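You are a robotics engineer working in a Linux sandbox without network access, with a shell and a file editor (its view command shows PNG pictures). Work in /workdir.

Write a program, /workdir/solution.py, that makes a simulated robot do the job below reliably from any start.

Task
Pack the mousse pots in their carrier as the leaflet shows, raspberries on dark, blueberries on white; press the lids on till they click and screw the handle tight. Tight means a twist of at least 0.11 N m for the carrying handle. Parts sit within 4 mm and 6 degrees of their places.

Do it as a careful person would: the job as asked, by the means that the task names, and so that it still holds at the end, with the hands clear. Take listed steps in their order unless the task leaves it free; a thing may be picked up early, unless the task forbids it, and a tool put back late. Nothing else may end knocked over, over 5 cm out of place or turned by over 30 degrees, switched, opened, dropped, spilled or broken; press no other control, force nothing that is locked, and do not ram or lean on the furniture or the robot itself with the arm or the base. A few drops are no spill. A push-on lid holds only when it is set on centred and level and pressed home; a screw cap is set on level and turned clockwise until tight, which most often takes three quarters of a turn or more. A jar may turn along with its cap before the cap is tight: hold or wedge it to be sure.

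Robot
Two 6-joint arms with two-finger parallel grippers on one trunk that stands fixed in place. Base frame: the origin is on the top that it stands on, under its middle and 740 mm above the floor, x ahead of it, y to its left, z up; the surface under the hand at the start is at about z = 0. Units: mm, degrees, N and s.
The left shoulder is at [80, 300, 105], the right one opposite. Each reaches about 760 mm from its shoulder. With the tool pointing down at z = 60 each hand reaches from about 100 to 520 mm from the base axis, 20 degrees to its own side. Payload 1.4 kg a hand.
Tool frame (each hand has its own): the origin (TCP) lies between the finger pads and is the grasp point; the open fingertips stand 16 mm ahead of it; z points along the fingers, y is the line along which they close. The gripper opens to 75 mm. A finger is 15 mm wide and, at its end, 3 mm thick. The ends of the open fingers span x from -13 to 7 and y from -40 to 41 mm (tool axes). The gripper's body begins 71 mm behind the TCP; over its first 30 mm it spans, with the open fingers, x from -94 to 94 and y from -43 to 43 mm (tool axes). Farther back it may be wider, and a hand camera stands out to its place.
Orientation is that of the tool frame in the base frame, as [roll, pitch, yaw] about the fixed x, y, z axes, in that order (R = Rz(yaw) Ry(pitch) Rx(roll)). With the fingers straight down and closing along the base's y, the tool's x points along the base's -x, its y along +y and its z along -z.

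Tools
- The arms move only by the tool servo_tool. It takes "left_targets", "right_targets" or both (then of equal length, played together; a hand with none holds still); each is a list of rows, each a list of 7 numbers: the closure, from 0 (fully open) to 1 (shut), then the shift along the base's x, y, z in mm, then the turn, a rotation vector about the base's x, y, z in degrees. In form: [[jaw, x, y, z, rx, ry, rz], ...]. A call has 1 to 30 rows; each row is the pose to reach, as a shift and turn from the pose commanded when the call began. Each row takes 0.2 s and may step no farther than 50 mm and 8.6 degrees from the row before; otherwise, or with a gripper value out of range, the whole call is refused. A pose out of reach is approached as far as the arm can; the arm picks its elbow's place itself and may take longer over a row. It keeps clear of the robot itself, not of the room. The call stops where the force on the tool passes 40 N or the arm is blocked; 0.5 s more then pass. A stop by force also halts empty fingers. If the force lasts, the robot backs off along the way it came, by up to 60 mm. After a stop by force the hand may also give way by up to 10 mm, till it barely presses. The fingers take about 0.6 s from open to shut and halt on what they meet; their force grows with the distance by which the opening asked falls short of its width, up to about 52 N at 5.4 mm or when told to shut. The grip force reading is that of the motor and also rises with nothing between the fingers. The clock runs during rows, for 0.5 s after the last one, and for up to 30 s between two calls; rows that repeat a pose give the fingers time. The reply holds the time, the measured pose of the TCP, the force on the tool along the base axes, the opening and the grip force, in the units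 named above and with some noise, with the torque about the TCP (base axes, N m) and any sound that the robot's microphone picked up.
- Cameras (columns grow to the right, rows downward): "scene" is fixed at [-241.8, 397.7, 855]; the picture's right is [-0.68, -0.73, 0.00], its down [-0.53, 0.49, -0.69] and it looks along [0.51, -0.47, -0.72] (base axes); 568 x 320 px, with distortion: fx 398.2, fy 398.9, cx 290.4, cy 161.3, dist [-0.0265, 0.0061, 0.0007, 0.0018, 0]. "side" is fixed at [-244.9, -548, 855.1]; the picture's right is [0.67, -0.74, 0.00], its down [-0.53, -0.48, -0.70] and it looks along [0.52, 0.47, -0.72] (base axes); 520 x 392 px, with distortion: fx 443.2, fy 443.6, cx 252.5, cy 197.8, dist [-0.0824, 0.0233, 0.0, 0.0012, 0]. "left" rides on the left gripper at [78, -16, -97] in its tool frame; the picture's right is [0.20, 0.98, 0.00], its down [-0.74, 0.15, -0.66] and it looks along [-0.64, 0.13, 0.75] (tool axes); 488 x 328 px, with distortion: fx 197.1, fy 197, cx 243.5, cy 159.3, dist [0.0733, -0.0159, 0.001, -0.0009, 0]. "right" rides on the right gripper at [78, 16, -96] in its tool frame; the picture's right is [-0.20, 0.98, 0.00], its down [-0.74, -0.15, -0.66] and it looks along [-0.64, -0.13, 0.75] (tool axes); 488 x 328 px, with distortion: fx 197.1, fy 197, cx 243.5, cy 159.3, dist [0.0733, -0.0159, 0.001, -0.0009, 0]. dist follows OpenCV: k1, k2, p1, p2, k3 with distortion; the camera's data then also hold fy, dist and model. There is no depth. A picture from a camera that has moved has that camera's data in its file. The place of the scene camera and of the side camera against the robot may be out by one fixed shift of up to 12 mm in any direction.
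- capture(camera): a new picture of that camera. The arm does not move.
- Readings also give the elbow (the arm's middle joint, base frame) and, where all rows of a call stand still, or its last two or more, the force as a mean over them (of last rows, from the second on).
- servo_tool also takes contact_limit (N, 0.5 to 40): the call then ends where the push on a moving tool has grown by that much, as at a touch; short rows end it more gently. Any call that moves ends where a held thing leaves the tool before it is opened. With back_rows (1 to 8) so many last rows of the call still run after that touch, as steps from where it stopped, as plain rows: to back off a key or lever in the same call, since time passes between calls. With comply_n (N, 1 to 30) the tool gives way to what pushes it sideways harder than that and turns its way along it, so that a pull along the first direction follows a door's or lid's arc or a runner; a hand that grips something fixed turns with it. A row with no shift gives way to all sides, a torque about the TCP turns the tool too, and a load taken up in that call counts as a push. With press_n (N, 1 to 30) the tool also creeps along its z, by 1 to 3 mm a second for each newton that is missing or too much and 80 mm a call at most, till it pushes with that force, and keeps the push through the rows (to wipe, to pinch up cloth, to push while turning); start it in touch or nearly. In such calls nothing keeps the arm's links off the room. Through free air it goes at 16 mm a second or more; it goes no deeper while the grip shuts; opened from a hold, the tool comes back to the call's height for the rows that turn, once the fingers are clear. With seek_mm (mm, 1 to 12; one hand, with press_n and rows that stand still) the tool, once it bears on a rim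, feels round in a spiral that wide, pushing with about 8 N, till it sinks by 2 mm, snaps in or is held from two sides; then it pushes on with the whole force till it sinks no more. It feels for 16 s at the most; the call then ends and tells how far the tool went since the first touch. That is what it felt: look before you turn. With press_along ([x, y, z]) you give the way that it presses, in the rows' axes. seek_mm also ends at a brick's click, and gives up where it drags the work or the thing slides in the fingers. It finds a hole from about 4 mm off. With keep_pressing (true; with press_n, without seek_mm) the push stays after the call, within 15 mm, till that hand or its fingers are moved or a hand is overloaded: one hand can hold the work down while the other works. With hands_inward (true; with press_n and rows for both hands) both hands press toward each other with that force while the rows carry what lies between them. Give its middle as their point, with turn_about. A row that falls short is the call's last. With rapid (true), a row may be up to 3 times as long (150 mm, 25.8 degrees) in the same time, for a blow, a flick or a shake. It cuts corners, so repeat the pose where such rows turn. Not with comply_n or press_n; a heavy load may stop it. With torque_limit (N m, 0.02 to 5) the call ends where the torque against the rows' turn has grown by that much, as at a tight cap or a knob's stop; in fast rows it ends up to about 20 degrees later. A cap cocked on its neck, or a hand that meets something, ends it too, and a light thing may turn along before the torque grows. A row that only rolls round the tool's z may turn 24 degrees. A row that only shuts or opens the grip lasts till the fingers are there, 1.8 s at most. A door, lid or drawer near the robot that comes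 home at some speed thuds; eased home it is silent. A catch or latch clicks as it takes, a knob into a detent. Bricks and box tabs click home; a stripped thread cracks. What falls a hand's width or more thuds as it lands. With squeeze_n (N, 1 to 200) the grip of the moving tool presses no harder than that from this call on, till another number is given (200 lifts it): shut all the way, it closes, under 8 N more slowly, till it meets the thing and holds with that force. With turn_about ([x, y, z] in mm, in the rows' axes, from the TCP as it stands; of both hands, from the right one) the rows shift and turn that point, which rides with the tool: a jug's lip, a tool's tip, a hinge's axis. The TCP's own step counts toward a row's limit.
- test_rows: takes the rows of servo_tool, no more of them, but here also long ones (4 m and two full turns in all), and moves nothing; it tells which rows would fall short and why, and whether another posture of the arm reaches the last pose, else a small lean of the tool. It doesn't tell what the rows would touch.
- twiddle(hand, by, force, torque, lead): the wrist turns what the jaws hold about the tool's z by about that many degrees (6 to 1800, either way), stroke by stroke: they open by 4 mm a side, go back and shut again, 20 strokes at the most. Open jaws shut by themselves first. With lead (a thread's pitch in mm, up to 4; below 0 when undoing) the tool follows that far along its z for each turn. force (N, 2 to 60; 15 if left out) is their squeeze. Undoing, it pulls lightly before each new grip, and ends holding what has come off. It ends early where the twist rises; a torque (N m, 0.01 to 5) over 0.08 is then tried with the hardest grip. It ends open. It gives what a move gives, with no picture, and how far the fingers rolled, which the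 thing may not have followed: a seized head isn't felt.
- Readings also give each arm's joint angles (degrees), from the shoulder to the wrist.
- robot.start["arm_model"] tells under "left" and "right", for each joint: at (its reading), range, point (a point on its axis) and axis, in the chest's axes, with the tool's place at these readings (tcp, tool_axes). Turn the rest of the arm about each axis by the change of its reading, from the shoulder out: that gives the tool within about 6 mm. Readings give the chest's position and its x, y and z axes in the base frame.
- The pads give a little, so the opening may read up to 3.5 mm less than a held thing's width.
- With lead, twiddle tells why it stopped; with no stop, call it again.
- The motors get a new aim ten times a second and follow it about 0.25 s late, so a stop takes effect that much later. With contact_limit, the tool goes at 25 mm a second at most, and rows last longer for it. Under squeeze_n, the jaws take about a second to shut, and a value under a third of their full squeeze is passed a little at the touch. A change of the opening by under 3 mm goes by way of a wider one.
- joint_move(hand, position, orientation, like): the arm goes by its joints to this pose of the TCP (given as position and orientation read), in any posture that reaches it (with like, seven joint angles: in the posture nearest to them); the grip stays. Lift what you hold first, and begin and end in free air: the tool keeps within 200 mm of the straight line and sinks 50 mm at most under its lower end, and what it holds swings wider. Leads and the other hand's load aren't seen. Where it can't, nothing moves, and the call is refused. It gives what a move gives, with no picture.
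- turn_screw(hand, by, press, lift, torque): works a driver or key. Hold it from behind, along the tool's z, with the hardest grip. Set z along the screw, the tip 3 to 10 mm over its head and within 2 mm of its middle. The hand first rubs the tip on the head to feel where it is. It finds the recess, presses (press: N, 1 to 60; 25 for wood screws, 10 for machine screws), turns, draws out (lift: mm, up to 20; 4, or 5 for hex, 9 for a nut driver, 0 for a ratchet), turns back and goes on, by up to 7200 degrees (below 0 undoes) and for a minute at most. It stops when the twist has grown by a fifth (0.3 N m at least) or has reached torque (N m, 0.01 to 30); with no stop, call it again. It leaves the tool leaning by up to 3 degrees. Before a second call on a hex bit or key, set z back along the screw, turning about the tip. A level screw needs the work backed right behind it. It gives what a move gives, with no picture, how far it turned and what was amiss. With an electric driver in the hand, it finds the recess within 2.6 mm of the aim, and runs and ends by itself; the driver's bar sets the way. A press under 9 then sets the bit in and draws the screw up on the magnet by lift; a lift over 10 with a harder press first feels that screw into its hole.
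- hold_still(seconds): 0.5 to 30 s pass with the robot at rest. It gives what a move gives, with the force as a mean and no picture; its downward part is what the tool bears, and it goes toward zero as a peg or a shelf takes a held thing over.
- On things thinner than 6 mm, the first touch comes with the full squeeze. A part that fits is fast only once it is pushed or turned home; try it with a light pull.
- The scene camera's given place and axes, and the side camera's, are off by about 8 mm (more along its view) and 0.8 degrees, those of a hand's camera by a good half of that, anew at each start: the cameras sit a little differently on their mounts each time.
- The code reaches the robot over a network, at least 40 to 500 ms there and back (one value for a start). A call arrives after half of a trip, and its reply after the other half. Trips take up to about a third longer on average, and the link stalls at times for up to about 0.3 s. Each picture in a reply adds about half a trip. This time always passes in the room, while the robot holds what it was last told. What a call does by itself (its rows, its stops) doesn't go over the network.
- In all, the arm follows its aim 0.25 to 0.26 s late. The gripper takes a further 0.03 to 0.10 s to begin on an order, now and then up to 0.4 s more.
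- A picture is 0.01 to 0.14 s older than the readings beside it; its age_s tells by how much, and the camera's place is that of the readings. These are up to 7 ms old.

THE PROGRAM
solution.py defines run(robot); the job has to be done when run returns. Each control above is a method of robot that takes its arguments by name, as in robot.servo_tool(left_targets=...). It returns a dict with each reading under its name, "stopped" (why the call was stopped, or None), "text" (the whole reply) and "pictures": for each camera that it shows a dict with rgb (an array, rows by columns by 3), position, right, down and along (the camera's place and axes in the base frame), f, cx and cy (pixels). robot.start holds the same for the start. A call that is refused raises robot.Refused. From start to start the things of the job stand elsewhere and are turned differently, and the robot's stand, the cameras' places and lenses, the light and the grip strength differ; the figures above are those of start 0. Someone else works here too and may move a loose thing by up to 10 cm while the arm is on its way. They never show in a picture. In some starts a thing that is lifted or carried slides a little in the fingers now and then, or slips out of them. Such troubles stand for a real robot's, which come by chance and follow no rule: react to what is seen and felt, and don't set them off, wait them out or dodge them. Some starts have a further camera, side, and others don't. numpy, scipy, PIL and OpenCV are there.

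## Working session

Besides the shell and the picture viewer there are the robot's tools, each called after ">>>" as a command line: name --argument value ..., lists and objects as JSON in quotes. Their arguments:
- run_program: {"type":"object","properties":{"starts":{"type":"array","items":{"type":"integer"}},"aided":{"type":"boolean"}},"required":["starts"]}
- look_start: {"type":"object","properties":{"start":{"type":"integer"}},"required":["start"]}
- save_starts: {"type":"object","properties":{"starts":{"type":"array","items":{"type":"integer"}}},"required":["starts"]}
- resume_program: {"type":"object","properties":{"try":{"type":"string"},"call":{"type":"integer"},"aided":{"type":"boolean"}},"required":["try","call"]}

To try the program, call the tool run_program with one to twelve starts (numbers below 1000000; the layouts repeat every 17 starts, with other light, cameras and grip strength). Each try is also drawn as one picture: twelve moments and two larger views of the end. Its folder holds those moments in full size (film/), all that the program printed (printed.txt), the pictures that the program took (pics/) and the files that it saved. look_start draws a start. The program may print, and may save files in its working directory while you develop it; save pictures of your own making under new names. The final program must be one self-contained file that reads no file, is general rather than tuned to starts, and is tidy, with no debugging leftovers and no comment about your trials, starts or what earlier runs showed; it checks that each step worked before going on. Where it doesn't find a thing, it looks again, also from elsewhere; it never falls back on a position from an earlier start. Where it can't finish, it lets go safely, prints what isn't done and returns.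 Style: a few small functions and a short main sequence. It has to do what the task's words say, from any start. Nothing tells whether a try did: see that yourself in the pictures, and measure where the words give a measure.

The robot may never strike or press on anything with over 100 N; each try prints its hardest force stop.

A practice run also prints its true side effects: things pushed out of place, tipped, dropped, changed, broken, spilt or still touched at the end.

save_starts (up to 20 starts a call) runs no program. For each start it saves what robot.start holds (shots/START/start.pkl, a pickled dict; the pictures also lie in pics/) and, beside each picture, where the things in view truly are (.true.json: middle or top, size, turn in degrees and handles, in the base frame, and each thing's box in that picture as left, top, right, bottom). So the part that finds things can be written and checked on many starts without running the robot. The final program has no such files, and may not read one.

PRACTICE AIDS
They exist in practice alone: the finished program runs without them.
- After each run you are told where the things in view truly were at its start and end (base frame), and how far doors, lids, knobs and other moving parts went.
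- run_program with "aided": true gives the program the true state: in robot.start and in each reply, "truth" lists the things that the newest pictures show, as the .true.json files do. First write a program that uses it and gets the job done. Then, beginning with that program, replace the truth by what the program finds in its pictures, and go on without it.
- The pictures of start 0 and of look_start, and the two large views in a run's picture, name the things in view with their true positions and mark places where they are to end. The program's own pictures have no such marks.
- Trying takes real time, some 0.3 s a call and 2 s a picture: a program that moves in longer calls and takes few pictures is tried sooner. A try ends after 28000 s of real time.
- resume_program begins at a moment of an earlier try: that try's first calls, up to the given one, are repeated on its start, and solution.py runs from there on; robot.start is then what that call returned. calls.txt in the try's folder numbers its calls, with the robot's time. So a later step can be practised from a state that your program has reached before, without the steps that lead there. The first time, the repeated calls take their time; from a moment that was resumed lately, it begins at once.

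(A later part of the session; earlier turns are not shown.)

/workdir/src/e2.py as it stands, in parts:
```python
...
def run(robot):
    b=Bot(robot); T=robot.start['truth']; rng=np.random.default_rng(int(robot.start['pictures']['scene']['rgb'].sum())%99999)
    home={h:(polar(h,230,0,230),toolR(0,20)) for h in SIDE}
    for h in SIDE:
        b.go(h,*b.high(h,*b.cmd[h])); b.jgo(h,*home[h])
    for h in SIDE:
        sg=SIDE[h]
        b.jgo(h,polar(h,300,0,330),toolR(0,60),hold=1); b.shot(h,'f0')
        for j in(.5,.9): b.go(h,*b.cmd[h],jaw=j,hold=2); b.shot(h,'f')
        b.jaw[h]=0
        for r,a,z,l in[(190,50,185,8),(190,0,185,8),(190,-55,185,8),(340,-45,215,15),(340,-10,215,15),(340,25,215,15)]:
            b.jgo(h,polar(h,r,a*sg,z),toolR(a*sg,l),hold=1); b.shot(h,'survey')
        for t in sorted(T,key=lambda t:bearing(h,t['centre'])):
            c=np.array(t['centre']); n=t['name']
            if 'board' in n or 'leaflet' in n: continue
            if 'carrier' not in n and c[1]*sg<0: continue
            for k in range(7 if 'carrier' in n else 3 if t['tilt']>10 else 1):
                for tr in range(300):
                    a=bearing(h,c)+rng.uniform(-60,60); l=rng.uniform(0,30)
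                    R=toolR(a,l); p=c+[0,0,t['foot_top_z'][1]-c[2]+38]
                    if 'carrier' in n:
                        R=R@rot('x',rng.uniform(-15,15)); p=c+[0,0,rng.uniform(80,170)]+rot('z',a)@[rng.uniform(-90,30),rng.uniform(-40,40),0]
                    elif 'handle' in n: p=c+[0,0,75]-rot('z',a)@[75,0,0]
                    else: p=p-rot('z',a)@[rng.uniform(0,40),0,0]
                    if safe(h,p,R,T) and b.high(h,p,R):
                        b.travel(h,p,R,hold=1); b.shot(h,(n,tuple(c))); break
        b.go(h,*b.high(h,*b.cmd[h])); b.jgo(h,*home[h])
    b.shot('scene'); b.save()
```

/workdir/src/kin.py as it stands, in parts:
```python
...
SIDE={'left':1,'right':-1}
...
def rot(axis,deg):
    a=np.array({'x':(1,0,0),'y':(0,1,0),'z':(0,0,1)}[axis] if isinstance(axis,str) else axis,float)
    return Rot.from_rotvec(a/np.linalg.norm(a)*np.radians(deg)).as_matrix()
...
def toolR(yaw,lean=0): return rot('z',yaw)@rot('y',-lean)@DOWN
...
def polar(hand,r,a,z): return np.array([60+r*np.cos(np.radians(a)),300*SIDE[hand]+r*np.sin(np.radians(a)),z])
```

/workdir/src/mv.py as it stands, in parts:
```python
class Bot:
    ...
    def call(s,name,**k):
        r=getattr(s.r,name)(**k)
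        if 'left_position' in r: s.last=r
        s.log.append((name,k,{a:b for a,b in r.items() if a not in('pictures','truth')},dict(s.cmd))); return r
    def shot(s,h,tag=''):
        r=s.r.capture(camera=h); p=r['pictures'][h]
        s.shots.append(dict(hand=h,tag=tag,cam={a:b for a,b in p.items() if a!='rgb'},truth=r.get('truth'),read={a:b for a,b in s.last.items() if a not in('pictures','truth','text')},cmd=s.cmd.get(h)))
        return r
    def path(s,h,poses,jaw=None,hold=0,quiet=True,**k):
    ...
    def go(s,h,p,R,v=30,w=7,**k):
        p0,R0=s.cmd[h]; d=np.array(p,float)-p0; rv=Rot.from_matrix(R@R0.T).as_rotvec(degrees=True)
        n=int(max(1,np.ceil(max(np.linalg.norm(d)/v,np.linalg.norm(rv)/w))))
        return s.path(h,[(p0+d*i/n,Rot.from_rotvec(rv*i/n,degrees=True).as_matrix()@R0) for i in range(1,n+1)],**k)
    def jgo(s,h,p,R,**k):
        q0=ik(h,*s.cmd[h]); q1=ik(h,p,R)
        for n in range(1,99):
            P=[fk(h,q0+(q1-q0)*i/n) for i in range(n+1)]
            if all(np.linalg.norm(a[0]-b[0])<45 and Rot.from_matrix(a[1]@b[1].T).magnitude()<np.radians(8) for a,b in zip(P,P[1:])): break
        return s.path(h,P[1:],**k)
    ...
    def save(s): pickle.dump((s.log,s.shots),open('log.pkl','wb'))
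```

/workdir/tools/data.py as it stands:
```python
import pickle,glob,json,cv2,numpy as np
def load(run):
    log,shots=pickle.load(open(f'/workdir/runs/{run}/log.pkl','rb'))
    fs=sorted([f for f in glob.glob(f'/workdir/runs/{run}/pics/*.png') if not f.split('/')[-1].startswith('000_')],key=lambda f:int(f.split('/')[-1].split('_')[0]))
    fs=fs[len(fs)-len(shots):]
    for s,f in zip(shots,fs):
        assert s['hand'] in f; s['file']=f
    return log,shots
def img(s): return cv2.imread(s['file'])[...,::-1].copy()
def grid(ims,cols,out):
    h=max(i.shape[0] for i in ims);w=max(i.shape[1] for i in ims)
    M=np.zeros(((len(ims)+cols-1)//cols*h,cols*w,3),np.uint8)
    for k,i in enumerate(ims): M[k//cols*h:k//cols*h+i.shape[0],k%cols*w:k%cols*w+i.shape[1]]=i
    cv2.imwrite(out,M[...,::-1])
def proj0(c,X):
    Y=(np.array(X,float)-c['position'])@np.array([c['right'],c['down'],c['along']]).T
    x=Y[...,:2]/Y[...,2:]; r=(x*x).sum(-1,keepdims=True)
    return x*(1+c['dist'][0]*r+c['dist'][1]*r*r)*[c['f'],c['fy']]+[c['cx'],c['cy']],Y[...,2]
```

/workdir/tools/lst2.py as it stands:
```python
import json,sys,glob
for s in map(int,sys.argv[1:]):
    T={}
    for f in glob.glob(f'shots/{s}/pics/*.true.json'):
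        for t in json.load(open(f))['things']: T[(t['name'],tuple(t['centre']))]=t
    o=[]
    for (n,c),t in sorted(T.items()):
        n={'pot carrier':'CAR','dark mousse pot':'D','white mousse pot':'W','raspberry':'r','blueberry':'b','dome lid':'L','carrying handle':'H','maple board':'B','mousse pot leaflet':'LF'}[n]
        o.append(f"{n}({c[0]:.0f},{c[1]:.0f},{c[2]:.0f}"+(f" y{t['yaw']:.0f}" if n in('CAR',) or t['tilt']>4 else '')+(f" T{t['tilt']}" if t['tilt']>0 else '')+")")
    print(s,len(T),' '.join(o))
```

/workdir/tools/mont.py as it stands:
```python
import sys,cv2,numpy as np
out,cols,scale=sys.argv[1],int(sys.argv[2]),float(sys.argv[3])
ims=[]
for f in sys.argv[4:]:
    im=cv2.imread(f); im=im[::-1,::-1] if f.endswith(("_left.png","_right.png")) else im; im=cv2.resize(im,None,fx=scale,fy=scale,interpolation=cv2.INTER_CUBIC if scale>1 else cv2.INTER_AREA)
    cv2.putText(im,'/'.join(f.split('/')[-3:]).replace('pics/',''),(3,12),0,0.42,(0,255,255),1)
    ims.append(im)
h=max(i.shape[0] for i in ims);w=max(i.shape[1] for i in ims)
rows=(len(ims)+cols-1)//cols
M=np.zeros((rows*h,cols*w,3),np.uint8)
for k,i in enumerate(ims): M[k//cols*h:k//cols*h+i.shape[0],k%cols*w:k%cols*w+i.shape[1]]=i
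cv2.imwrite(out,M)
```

View /workdir/v/a.png

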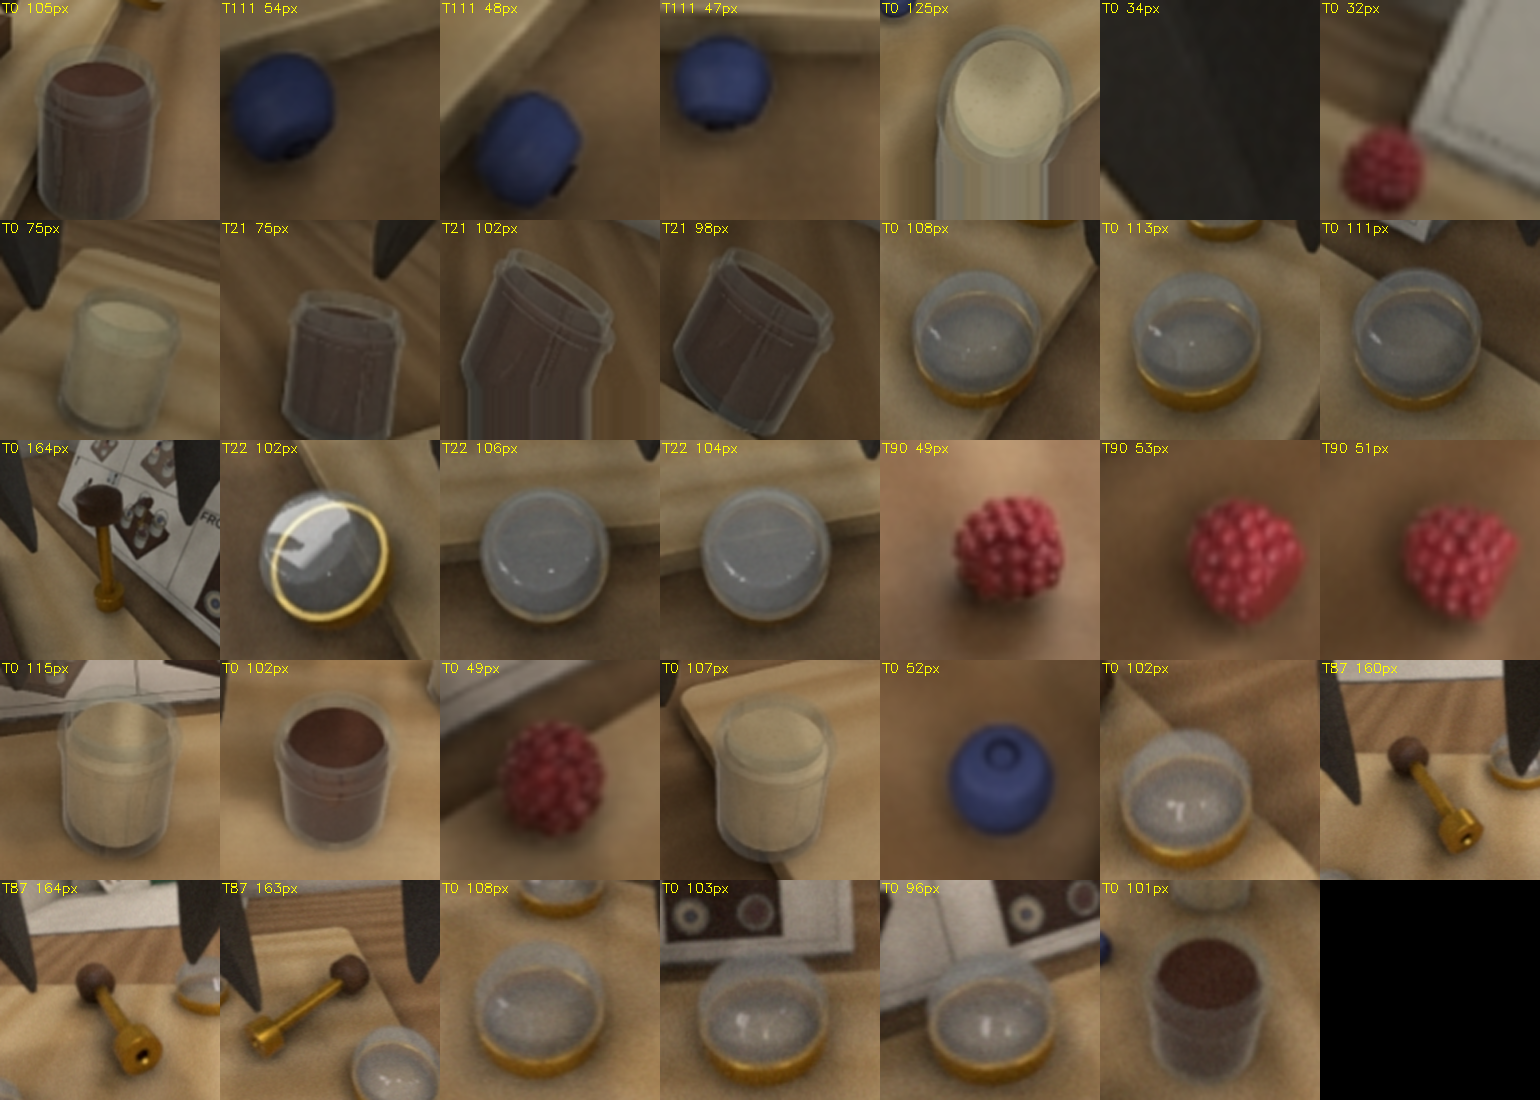

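View /workdir/v/b.png

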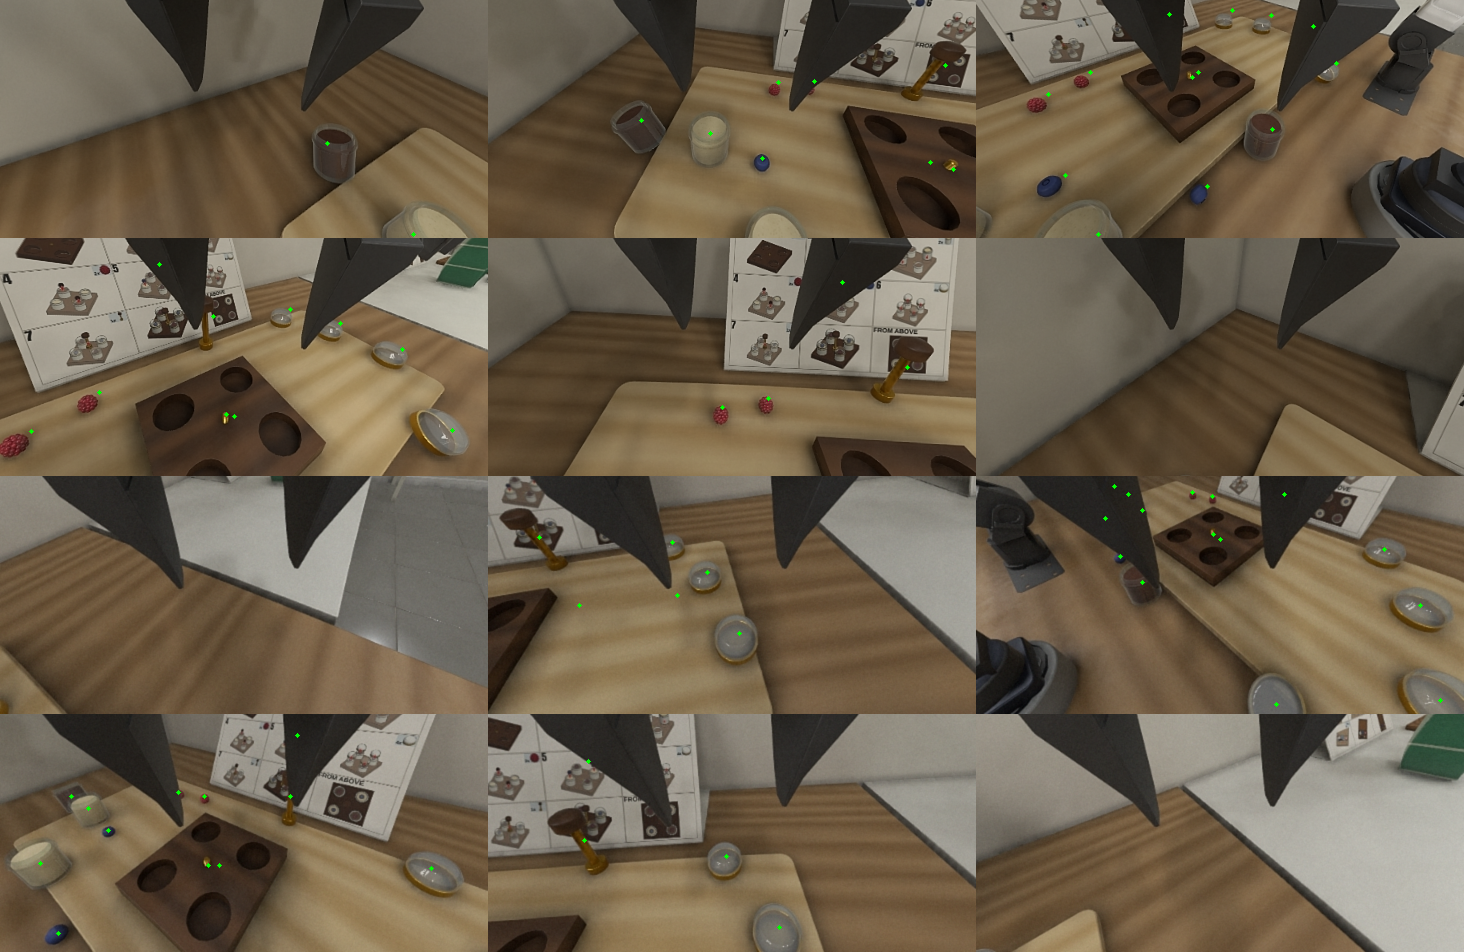

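```bash
cd /workdir
cat > src/vis.py <<'E'
def T4(R=np.eye(3),p=(0,0,0)):
    T=np.eye(4); T[:3,:3]=R; T[:3,3]=p; return T
inv=np.linalg.inv
def expm(v): return T4(Rot.from_rotvec(v[3:],degrees=True).as_matrix(),v[:3])
def logm(T): return np.r_[T[:3,3],Rot.from_matrix(T[:3,:3]).as_rotvec(degrees=True)]
def apply(T,X): return np.asarray(X,float)@T[:3,:3].T+T[:3,3]
def lathe(prof,c=(0,0),n=48):
    a=np.arange(n)*2*np.pi/n
    return np.vstack([np.c_[c[0]+r*np.cos(a),c[1]+r*np.sin(a),np.full(n,z)] for r,z in prof])
GAM=1.0
class View:
    def __init__(s,cam,rgb):
        s.cam=cam; s.rgb=rgb
        s.T=T4(Rot.from_matrix(np.array([cam['right'],cam['down'],cam['along']]).T).as_matrix(),cam['position'])
        s.f=cv2.GaussianBlur((rgb.astype('f4')/255)**GAM,(0,0),0.7)
        s.free=np.ones(rgb.shape[:2],np.uint8)
    def pix(s,Y):
        c=s.cam; k1,k2,p1,p2,_=c['dist']; z=np.maximum(Y[...,2],5); x=Y[...,0]/z; y=Y[...,1]/z
        r=np.minimum(x*x+y*y,3); k=1+k1*r+k2*r*r
        return np.stack([(x*k+2*p1*x*y+p2*(r+2*x*x))*c['f']+c['cx'],(y*k+p1*(r+2*y*y)+2*p2*x*y)*c['fy']+c['cy']],-1)
def outline(Y,step=2.5):
    """points on hull of camera-frame point set Y; returns 3D pts & tangents"""
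    x=Y[:,:2]/np.maximum(Y[:,2:],5)*197
    i=cv2.convexHull(x.astype('f4'),returnPoints=False)[:,0]; i=np.r_[i,i[0]]
    L=np.linalg.norm(np.diff(x[i],axis=0),axis=1); S=np.r_[0,np.cumsum(np.minimum(L,600))]
    t=np.arange(step/2,S[-1],step); k=np.searchsorted(S,t)-1; a=((t-S[k])/(S[k+1]-S[k]))[:,None]
    D=Y[i[k+1]]-Y[i[k]]
    return Y[i[k]]+a*D,D/np.linalg.norm(D,axis=1,keepdims=True)
def samples(v,parts,T):
    P=[];D=[];W=[];I=[]
    for j,(X,w) in enumerate(parts):
        p,d=outline(apply(T,X)); P+=[p];D+=[d];W+=[np.tile(w,(len(p),1))];I+=[np.full(len(p),j)]
    P,D,W,I=map(np.concatenate,(P,D,W,I))
    u=v.pix(P); t=v.pix(P+.1*D)-u; n=np.c_[t[:,1],-t[:,0]]; n/=np.linalg.norm(n,axis=1,keepdims=True)+1e-12
    h,w=v.free.shape; ok=(u>3).all(1)&(u<[w-4,h-4]).all(1)&(P[:,2]>20)
    ok[ok]=v.free[u[ok,1].round().astype(int),u[ok,0].round().astype(int)]>0
    return P[ok],u[ok],n[ok],W[ok],I[ok]
def profile(v,u,n,reach):
    s=np.arange(-reach-1,reach+1.01,.5); t=np.c_[-n[:,1],n[:,0]]; F=0
    for a in(-1,0,1):
        g=((u+a*t)[:,None]+s[:,None]*n[:,None]).astype('f4'); F=F+cv2.remap(v.f,g,None,cv2.INTER_LINEAR,borderMode=cv2.BORDER_REPLICATE)/3
    return s[2:-2],F
def edges(v,u,n,W,reach):
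    s,F=profile(v,u,n,reach)
    G=((F[:,:-4]-F[:,4:])/(F.mean(1,keepdims=True)+.02**GAM)*W[:,None]).sum(-1)/GAM
    pk=(G[:,1:-1]>=G[:,:-2])&(G[:,1:-1]>=G[:,2:])
    k=(np.where(pk,G[:,1:-1],-1)*np.exp(-.5*(s[1:-1]/reach)**2)).argmax(1)+1; i=np.arange(len(u))
    a,b,c=G[i,k-1],G[i,k],G[i,k+1]
    return s[k]+.25*np.clip((a-c)/(a-2*b+c-1e-9),-1,1),np.where(pk[i,k-1],np.maximum(b,0),0)
def fit(v,parts,T,sig,reaches=(12,8,5,3,2,2)):
    """T object in camera; sig prior sd in object frame"""
    T0=T; Pr=np.diag(1/np.array(sig,float)**2)
    for reach in reaches:
        P,u,n,W,I=samples(v,parts,T)
        if len(P)<10: return T,Pr*0,0,0
        d,g=edges(v,u,n,W,reach)
        X=apply(inv(T),P)
        J=np.stack([((v.pix(apply(T@expm(e*.01),X))-u)*n).sum(1)*100 for e in np.eye(6)],1)
        x=np.zeros(6); e0=logm(inv(T0)@T)
        for c in np.geomspace(reach,max(.5,reach/5),5):
            w=np.minimum(g/.12,1)**2/(1+((d-J@x)/c)**2)**2
            H=J.T@(J*w[:,None]); x=np.linalg.solve(H+Pr,J.T@(w*d)-Pr@e0)
        T=T@expm(x)
    return T,H,w.mean(),len(w)
def draw(v,parts,T,im,col=(0,255,0),k=1):
    P,u,n,W,I=samples(v,parts,T)
    for p in u: im[int((p[1]+.5)*k),int((p[0]+.5)*k)]=col
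DK=np.array([-1,-1,-1])/3
def carrier(a=52,r=27,h=88):
    return [(np.array([(x,y,z) for x in(-h,h) for y in(-h,h) for z in(0,-36)],float),DK)]+[(lathe([(r,0)],(x,y)),DK) for x in(-a,a) for y in(-a,a)]
E
cat > tools/c1.py <<'E'
import sys; sys.path[:0]=['tools','src']
from data import *
exec(open('src/kin.py').read()+open('src/vis.py').read())
def fmask(S,h):
    m=np.percentile([img(s).max(2) for s in S if s['hand']==h and s['tag']!='f'],85,axis=0)<85
    return 1-cv2.dilate(cv2.morphologyEx(m.astype('u1'),cv2.MORPH_CLOSE,np.ones((9,9))),np.ones((9,9)))
if __name__=='__main__':
  ims=[]
  for run in('004_start6','004_start11'):
    log,S=load(run); M={h:fmask(S,h) for h in SIDE}
    for s in S:
        if isinstance(s['tag'],tuple) and 'carrier' in s['tag'][0]:
            t=s['truth'][0]; C=T4(rot('z',t['yaw']),np.array(t['centre'])+[0,0,18])
            v=View(s['cam'],img(s)); v.free=M[s['hand']]
            T,H,q,n=fit(v,carrier()[:1],inv(v.T)@C,[15,15,15,3,3,3],(22,14,8))
            T,H,q,n=fit(v,carrier(48,26.5),T,[15,15,15,3,3,3])
            P,u,nn,W,I=samples(v,carrier(48,26.5),T); d,g=edges(v,u,nn,W,3); X=apply(inv(T),P); c=np.sign(X)*[48,48,0]
            J=np.stack([((v.pix(apply(T@expm(e*.01),X))-u)*nn).sum(1)*100 for e in np.eye(6)]+[((v.pix(apply(T,X+D*(I>0)[:,None]*.01))-u)*nn).sum(1)*100 for D in(c/48,(X-c)/26.5)],1)
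            w=(g>.1)*1.
            for _ in range(5): x=np.linalg.lstsq(J*w[:,None],d*w,rcond=None)[0]; w=(g>.1)/(1+((d-J@x)/.5)**2)
            E=C@inv(T); print(s['hand'],round(q,2),n,(E[:3,3]-v.T[:3,3]).round(1),logm(E@inv(v.T))[3:].round(1),(x[6:]+[48,26.5]).round(2))
            im=cv2.resize(v.rgb,None,fx=2,fy=2,interpolation=cv2.INTER_CUBIC); draw(v,carrier(48,26.5),T,im,k=2); ims.append(im[::-1,::-1][200:])
  grid(ims[::7],2,'v/a.png')
E
python3 tools/c1.py
```

```text
left 0.65 258 [-21.7  -4.1   6.3] [-0.8 -4.9 -1. ] [49.01 25.79]
left 0.51 336 [-11.7   2.5   9.6] [-2.2 -2.7 -1.8] [49.  25.8]
left 0.47 401 [-16.4  -0.4   8.2] [-1.8 -3.3 -1.4] [49.07 25.77]
left 0.43 378 [-8.3  6.2  9.2] [-2.7 -2.4 -2.2] [49.07 25.85]
left 0.27 350 [-28.8  67.2 -23.3] [-13.8  -6.4   2.5] [47.55 24.17]
left 0.47 344 [-15.6  -3.3  11.7] [-1.4 -2.3 -1.3] [49.14 25.83]
left 0.32 381 [-5.8 -5.7 22.6] [ 0.6 -1.4 -1.9] [49.96 26.5 ]
right 0.53 323 [-2.1 -1.7 10.9] [ 0.6 -1.3  0.3] [49.21 25.74]
right 0.5 429 [-3.   2.7  8.1] [-1.  -1.   0.1] [49.06 25.83]
right 0.56 309 [ 1.6 -0.3 11.4] [-0.   0.1 -0. ] [48.94 25.72]
right 0.45 413 [ 1.5 -6.3  7.7] [ 1.2 -0.8  0.8] [49.1  25.74]
right 0.39 367 [-16.2   0.4   5.4] [-0.3 -2.7 -0.4] [48.26 25.79]
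right 0.67 371 [ 3.7 -4.4  7.4] [ 1.5 -0.3  1. ] [49.18 25.75]
right 0.54 330 [-1.  -3.6  9.7] [ 0.6 -0.6  0.1] [49.11 25.73]
left 0.57 362 [ 1.  -0.3 13.8] [ 1.4 -2.7 -2.4] [49.09 25.83]
left 0.51 337 [ 7.5 -2.8 14.9] [ 1.1 -1.5 -3.2] [49.08 25.87]
left 0.47 430 [ 9.2 -3.8 13.8] [ 1.  -1.1 -3.2] [49.07 25.94]
left 0.67 294 [15.3 -0.   9.8] [-0.3 -0.5 -3.8] [48.99 25.9 ]
left 0.41 325 [14.2 -4.9 28.2] [ 3.3  1.7 -3.3] [49.82 26.21]
left 0.55 353 [10.2  0.5 14. ] [ 1.6 -0.5 -3.5] [49.07 25.88]
left 0.39 434 [11.3 -0.9 15.3] [ 1.5 -0.7 -3.9] [49.2  25.87]
right 0.48 322 [-9.   8.2 12.6] [-0.  -2.6 -3.3] [49.29 25.59]
right 0.24 398 [-17.  -40.9  -7.4] [10.5 -4.2  0.8] [47.54 25.25]
right 0.24 391 [-25.8 -65.7 -24.3] [14.4 -6.7  1. ] [48.97 26.23]
right 0.54 302 [-4.4 -0.5  6.4] [ 3.3 -3.2 -1.6] [49.22 25.56]
right 0.53 378 [-10.4   6.4   8.6] [ 1.7 -3.1 -2.7] [49.27 25.67]
right 0.56 301 [-6.7 18.1 13.2] [-1.6 -3.1 -4.2] [49.14 25.64]
right 0.29 364 [-26.7 -70.2 -37.5] [18.6 -7.6  1.4] [47.36 27.66]
```

View /workdir/v/a.png

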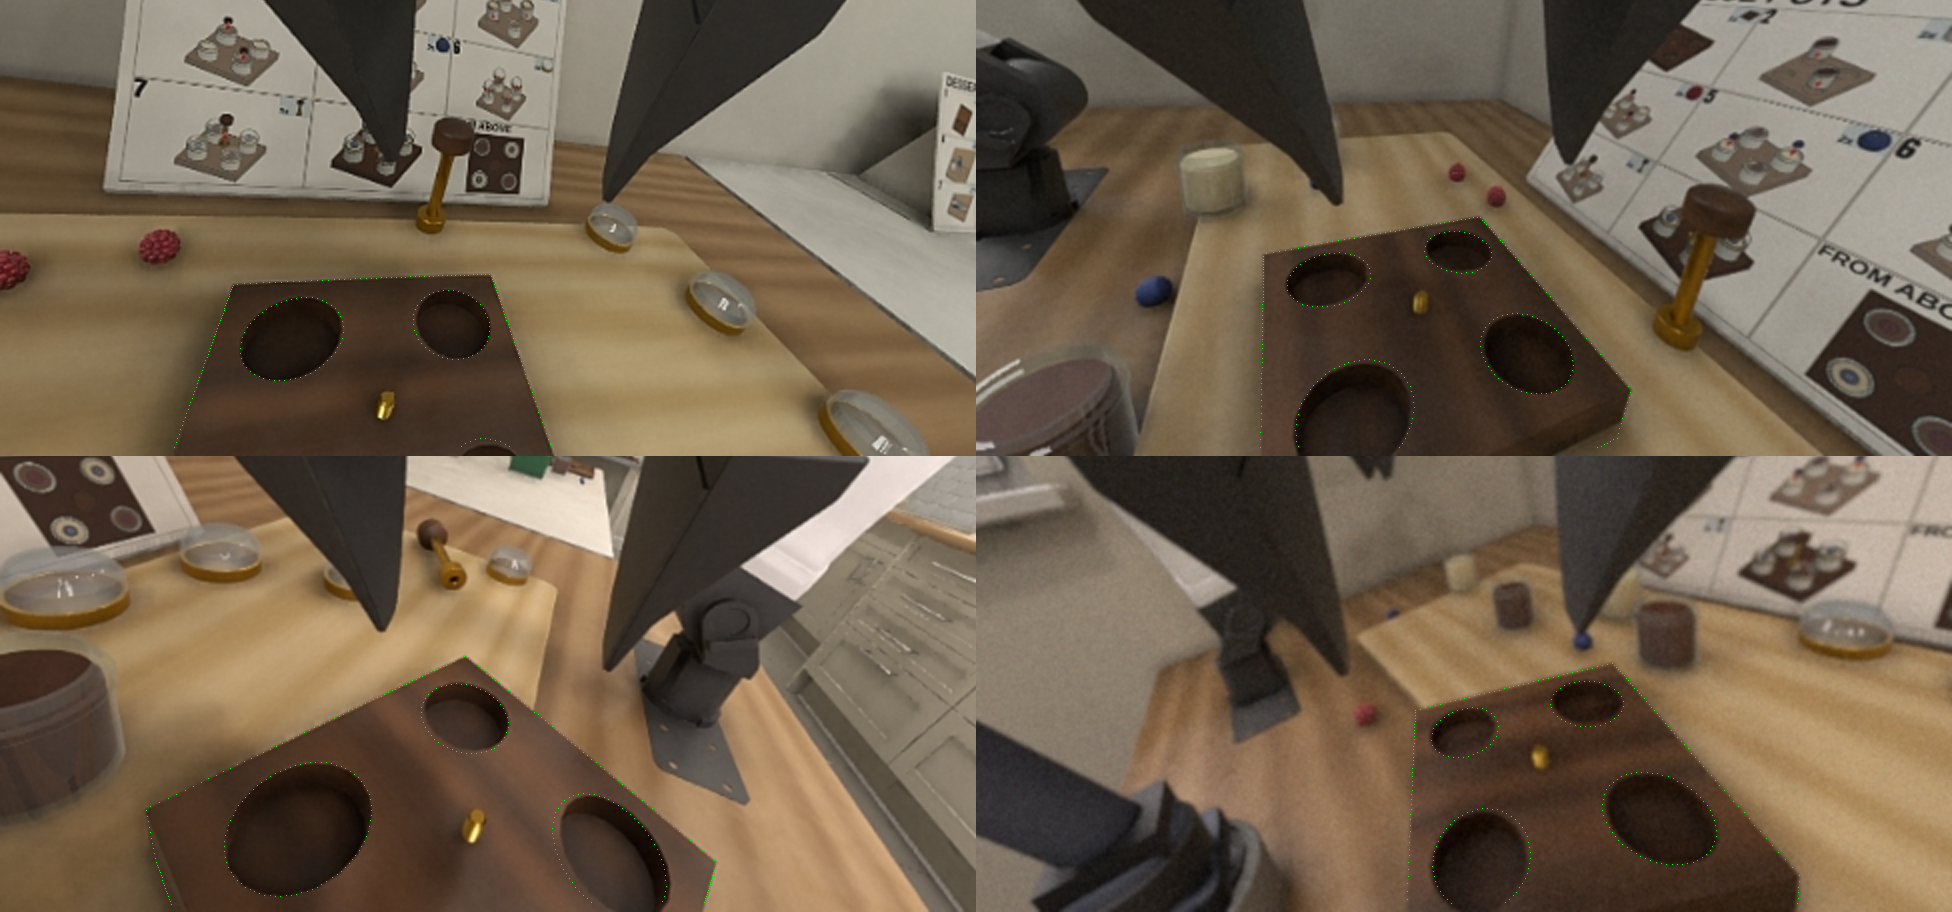

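```bash
cd /workdir; sed -i "s/range(7 if 'carrier'/range(20 if 'carrier'/; s/rng.uniform(80,170)/rng.uniform(60,150)/; s/rng.uniform(-60,60); l=/rng.uniform(-80,80); l=/" src/e2.py; python3 - <<'E'
s=open('src/e2.py').read()
s=s.replace("    b.shot('scene'); b.save()","""    b.shot('scene')
    h='left'; p=polar(h,380,-20,190); R=toolR(-20,20); b.jgo(h,p,R); b.log.append(('mark',))
    for ax in range(3):
        for d in [1]*5+[-1]*10+[1]*5:
            p=p+np.eye(3)[ax]*d*1.5; b.go(h,p,R)
        b.call('hold_still',seconds=3)
    b.save()""")
open('src/e2.py','w').write(s)
E
cat src/kin.py src/mv.py src/e2.py > solution.py
```

```text
(no output)
```

>>> run_program --starts '[2,9,5,8]' --aided true

```text
start 2: the program ran to its end; ended at 371 s after 345 calls; force stops 0; side effects: none; picture: runs/005_start2/film.png
truly, at the start (base frame, mm): pot carrier middle [235.0, -225.0, 33.0], turned 171.0 degrees; dark mousse pot middle [317.0, 129.0, 44.0], turned 83.0 degrees; raspberry middle [215.0, 31.0, 25.0], turned -115.0 degrees; white mousse pot middle [436.0, 299.0, 44.0], turned -44.0 degrees; blueberry middle [317.0, 258.0, 24.0], turned 3.0 degrees; white mousse pot middle [169.0, 257.0, 35.0], turned 38.0 degrees; blueberry middle [279.0, 345.0, 9.0], turned 45.0 degrees; dark mousse pot middle [141.0, 164.0, 26.0], turned 104.0 degrees; raspberry middle [494.0, -26.0, 25.0], turned 139.0 degrees; dome lid middle [203.0, -73.0, 31.0], turned 107.0 degrees; dome lid middle [346.0, -428.0, 31.0], turned 173.0 degrees; dome lid middle [487.0, -105.0, 31.0], turned 145.0 degrees; dome lid middle [239.0, -396.0, 31.0], turned -159.0 degrees; carrying handle middle [453.0, -223.0, 72.0], turned -17.0 degrees; maple board middle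 [358.0, -70.0, 8.0], turned -90.0 degrees; mousse pot leaflet middle [642.0, -60.0, 133.0], turned -90.0 degrees
truly, at the end (base frame, mm): pot carrier middle [235.0, -225.0, 33.0], turned 171.0 degrees; dark mousse pot middle [317.0, 129.0, 44.0], turned 83.0 degrees; raspberry middle [215.0, 31.0, 25.0], turned -115.0 degrees; white mousse pot middle [436.0, 299.0, 44.0], turned -44.0 degrees; blueberry middle [317.0, 258.0, 24.0], turned 3.0 degrees; white mousse pot middle [169.0, 257.0, 35.0], turned 38.0 degrees; blueberry middle [279.0, 345.0, 9.0], turned 45.0 degrees; dark mousse pot middle [141.0, 164.0, 26.0], turned 104.0 degrees; raspberry middle [494.0, -26.0, 25.0], turned 139.0 degrees; dome lid middle [203.0, -73.0, 31.0], turned 107.0 degrees; dome lid middle [346.0, -428.0, 31.0], turned 173.0 degrees; dome lid middle [487.0, -105.0, 31.0], turned 145.0 degrees; dome lid middle [239.0, -396.0, 31.0], turned -159.0 degrees; carrying handle middle [453.0, -223.0, 72.0], turned -17.0 degrees; maple board middle [358.0, -70.0, 8.0], turned -90.0 degrees; mousse pot leaflet middle [642.0, -60.0, 133.0], turned -90.0 degrees
left [ 207. -239.  185.] err [ 25.4  39.7 -17.9] [8.1 0.5 8.3] F [-1.0, 0.2, -0.4] T [0.0, 0.0, 0.02] w 74.9 stopped in row 3 (left hand): the arm was blocked (hand on the other arm); the commanded pose is now the measured one t 37.7

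start 9: the program ran to its end; ended at 393 s after 345 calls; force stops 0; side effects: none; picture: runs/005_start9/film.png
truly, at the start (base frame, mm): pot carrier middle [306.0, 5.0, 33.0], turned -180.0 degrees; dark mousse pot middle [336.0, 189.0, 44.0], turned -40.0 degrees; raspberry middle [177.0, 111.0, 10.0], turned 102.0 degrees; white mousse pot middle [130.0, 192.0, 26.0], turned -87.0 degrees; blueberry middle [265.0, 423.0, 10.0], turned -169.0 degrees; white mousse pot middle [372.0, 393.0, 44.0], turned -17.0 degrees; blueberry middle [166.0, 357.0, 9.0], turned 54.0 degrees; dark mousse pot middle [290.0, 337.0, 44.0], turned 119.0 degrees; raspberry middle [182.0, 305.0, 10.0], turned 121.0 degrees; dome lid middle [471.0, -122.0, 31.0], turned 152.0 degrees; dome lid middle [482.0, 28.0, 31.0], turned 79.0 degrees; dome lid middle [407.0, -319.0, 31.0], turned 83.0 degrees; dome lid middle [238.0, -130.0, 31.0], turned 103.0 degrees; carrying handle middle [479.0, -276.0, 72.0], turned 66.0 degrees; maple board middle [353.0, 40.0, 8.0], turned -90.0 degrees; mousse pot leaflet middle [636.0, 52.0, 133.0], turned -92.0 degrees
truly, at the end (base frame, mm): pot carrier middle [306.0, 5.0, 33.0], turned -180.0 degrees; dark mousse pot middle [336.0, 189.0, 44.0], turned -40.0 degrees; raspberry middle [177.0, 111.0, 10.0], turned 102.0 degrees; white mousse pot middle [130.0, 192.0, 26.0], turned -87.0 degrees; blueberry middle [265.0, 423.0, 10.0], turned -169.0 degrees; white mousse pot middle [372.0, 393.0, 44.0], turned -17.0 degrees; blueberry middle [166.0, 357.0, 9.0], turned 54.0 degrees; dark mousse pot middle [290.0, 337.0, 44.0], turned 119.0 degrees; raspberry middle [182.0, 305.0, 10.0], turned 121.0 degrees; dome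 lid middle [471.0, -122.0, 31.0], turned 152.0 degrees; dome lid middle [482.0, 28.0, 31.0], turned 79.0 degrees; dome lid middle [407.0, -319.0, 31.0], turned 83.0 degrees; dome lid middle [238.0, -130.0, 31.0], turned 103.0 degrees; carrying handle middle [479.0, -276.0, 72.0], turned 66.0 degrees; maple board middle [353.0, 40.0, 8.0], turned -90.0 degrees; mousse pot leaflet middle [636.0, 52.0, 133.0], turned -92.0 degrees

start 5: the program ran to its end; ended at 391 s after 333 calls; force stops 0; side effects: none; picture: runs/005_start5/film.png
truly, at the start (base frame, mm): pot carrier middle [229.0, 226.0, 33.0], turned -99.0 degrees; dark mousse pot middle [474.0, 367.0, 44.0], turned -50.0 degrees; raspberry middle [274.0, 532.0, 25.0], turned -116.0 degrees; white mousse pot middle [201.0, 401.0, 44.0], turned -108.0 degrees; blueberry middle [452.0, 582.0, 24.0], turned 124.0 degrees; white mousse pot middle [196.0, 677.0, 26.0], turned -168.0 degrees; blueberry middle [154.0, 511.0, 9.0], turned 79.0 degrees; dark mousse pot middle [391.0, 363.0, 44.0], turned -169.0 degrees; raspberry middle [355.0, 292.0, 25.0], turned 166.0 degrees; dome lid middle [481.0, 240.0, 31.0], turned -4.0 degrees; dome lid middle [373.0, -58.0, 31.0], turned 139.0 degrees; dome lid middle [556.0, -39.0, 16.0], turned 113.0 degrees; dome lid middle [179.0, -18.0, 26.0], turned 58.0 degrees; carrying handle middle [490.0, 59.0, 72.0], turned 81.0 degrees; maple board middle [353.0, 240.0, 8.0], turned -90.0 degrees; mousse pot leaflet middle [633.0, 241.0, 133.0], turned -89.0 degrees
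truly, at the end (base frame, mm): pot carrier middle [229.0, 226.0, 33.0], turned -99.0 degrees; raspberry middle [274.0, 532.0, 25.0], turned -116.0 degrees; white mousse pot middle [201.0, 401.0, 44.0], turned -108.0 degrees; blueberry middle [452.0, 582.0, 24.0], turned 124.0 degrees; white mousse pot middle [196.0, 677.0, 26.0], turned -168.0 degrees; blueberry middle [154.0, 511.0, 9.0], turned 79.0 degrees; dark mousse pot middle [391.0, 363.0, 44.0], turned -169.0 degrees; raspberry middle [355.0, 292.0, 25.0], turned 166.0 degrees; dome lid middle [481.0, 240.0, 31.0], turned -4.0 degrees; dome lid middle [373.0, -58.0, 31.0], turned 139.0 degrees; dome lid middle [556.0, -39.0, 16.0], turned 113.0 degrees; dome lid middle [179.0, -18.0, 26.0], turned 58.0 degrees; carrying handle middle [490.0, 59.0, 72.0], turned 81.0 degrees; maple board middle [353.0, 240.0, 8.0], turned -90.0 degrees; mousse pot leaflet middle [633.0, 241.0, 133.0], turned -89.0 degrees

start 8: the program ran to its end; ended at 383 s after 341 calls; force stops 0; side effects: none; picture: runs/005_start8/film.png
truly, at the start (base frame, mm): pot carrier middle [330.0, -92.0, 33.0], turned -87.0 degrees; dark mousse pot middle [392.0, 200.0, 44.0], turned 44.0 degrees; raspberry middle [341.0, 104.0, 25.0], turned -50.0 degrees; white mousse pot middle [559.0, 209.0, 26.0], turned 92.0 degrees; blueberry middle [203.0, 8.0, 24.0], turned 172.0 degrees; white mousse pot middle [219.0, 241.0, 44.0], turned -109.0 degrees; blueberry middle [353.0, 297.0, 10.0], turned 6.0 degrees; dark mousse pot middle [164.0, -87.0, 29.0], turned -138.0 degrees; raspberry middle [332.0, -242.0, 25.0], turned -51.0 degrees; dome lid middle [480.0, -245.0, 31.0], turned 7.0 degrees; dome lid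 middle [251.0, -335.0, 31.0], turned -55.0 degrees; dome lid middle [266.0, -234.0, 31.0], turned -22.0 degrees; dome lid middle [180.0, -225.0, 25.0], turned -7.0 degrees; carrying handle middle [510.0, -371.0, 72.0], turned 152.0 degrees; maple board middle [350.0, -91.0, 8.0], turned -87.0 degrees; mousse pot leaflet middle [652.0, -130.0, 133.0], turned -90.0 degrees
truly, at the end (base frame, mm): pot carrier middle [330.0, -92.0, 33.0], turned -87.0 degrees; dark mousse pot middle [392.0, 200.0, 44.0], turned 44.0 degrees; raspberry middle [341.0, 104.0, 25.0], turned -50.0 degrees; white mousse pot middle [559.0, 209.0, 26.0], turned 92.0 degrees; blueberry middle [203.0, 8.0, 24.0], turned 172.0 degrees; white mousse pot middle [219.0, 241.0, 44.0], turned -109.0 degrees; blueberry middle [353.0, 297.0, 10.0], turned 6.0 degrees; dark mousse pot middle [164.0, -87.0, 29.0], turned -138.0 degrees; raspberry middle [332.0, -242.0, 25.0], turned -51.0 degrees; dome lid middle [480.0, -245.0, 31.0], turned 7.0 degrees; dome lid middle [251.0, -335.0, 31.0], turned -55.0 degrees; dome lid middle [266.0, -234.0, 31.0], turned -22.0 degrees; dome lid middle [180.0, -225.0, 25.0], turned -7.0 degrees; carrying handle middle [510.0, -371.0, 72.0], turned 152.0 degrees; maple board middle [350.0, -91.0, 8.0], turned -87.0 degrees; mousse pot leaflet middle [652.0, -130.0, 133.0], turned -90.0 degrees
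```

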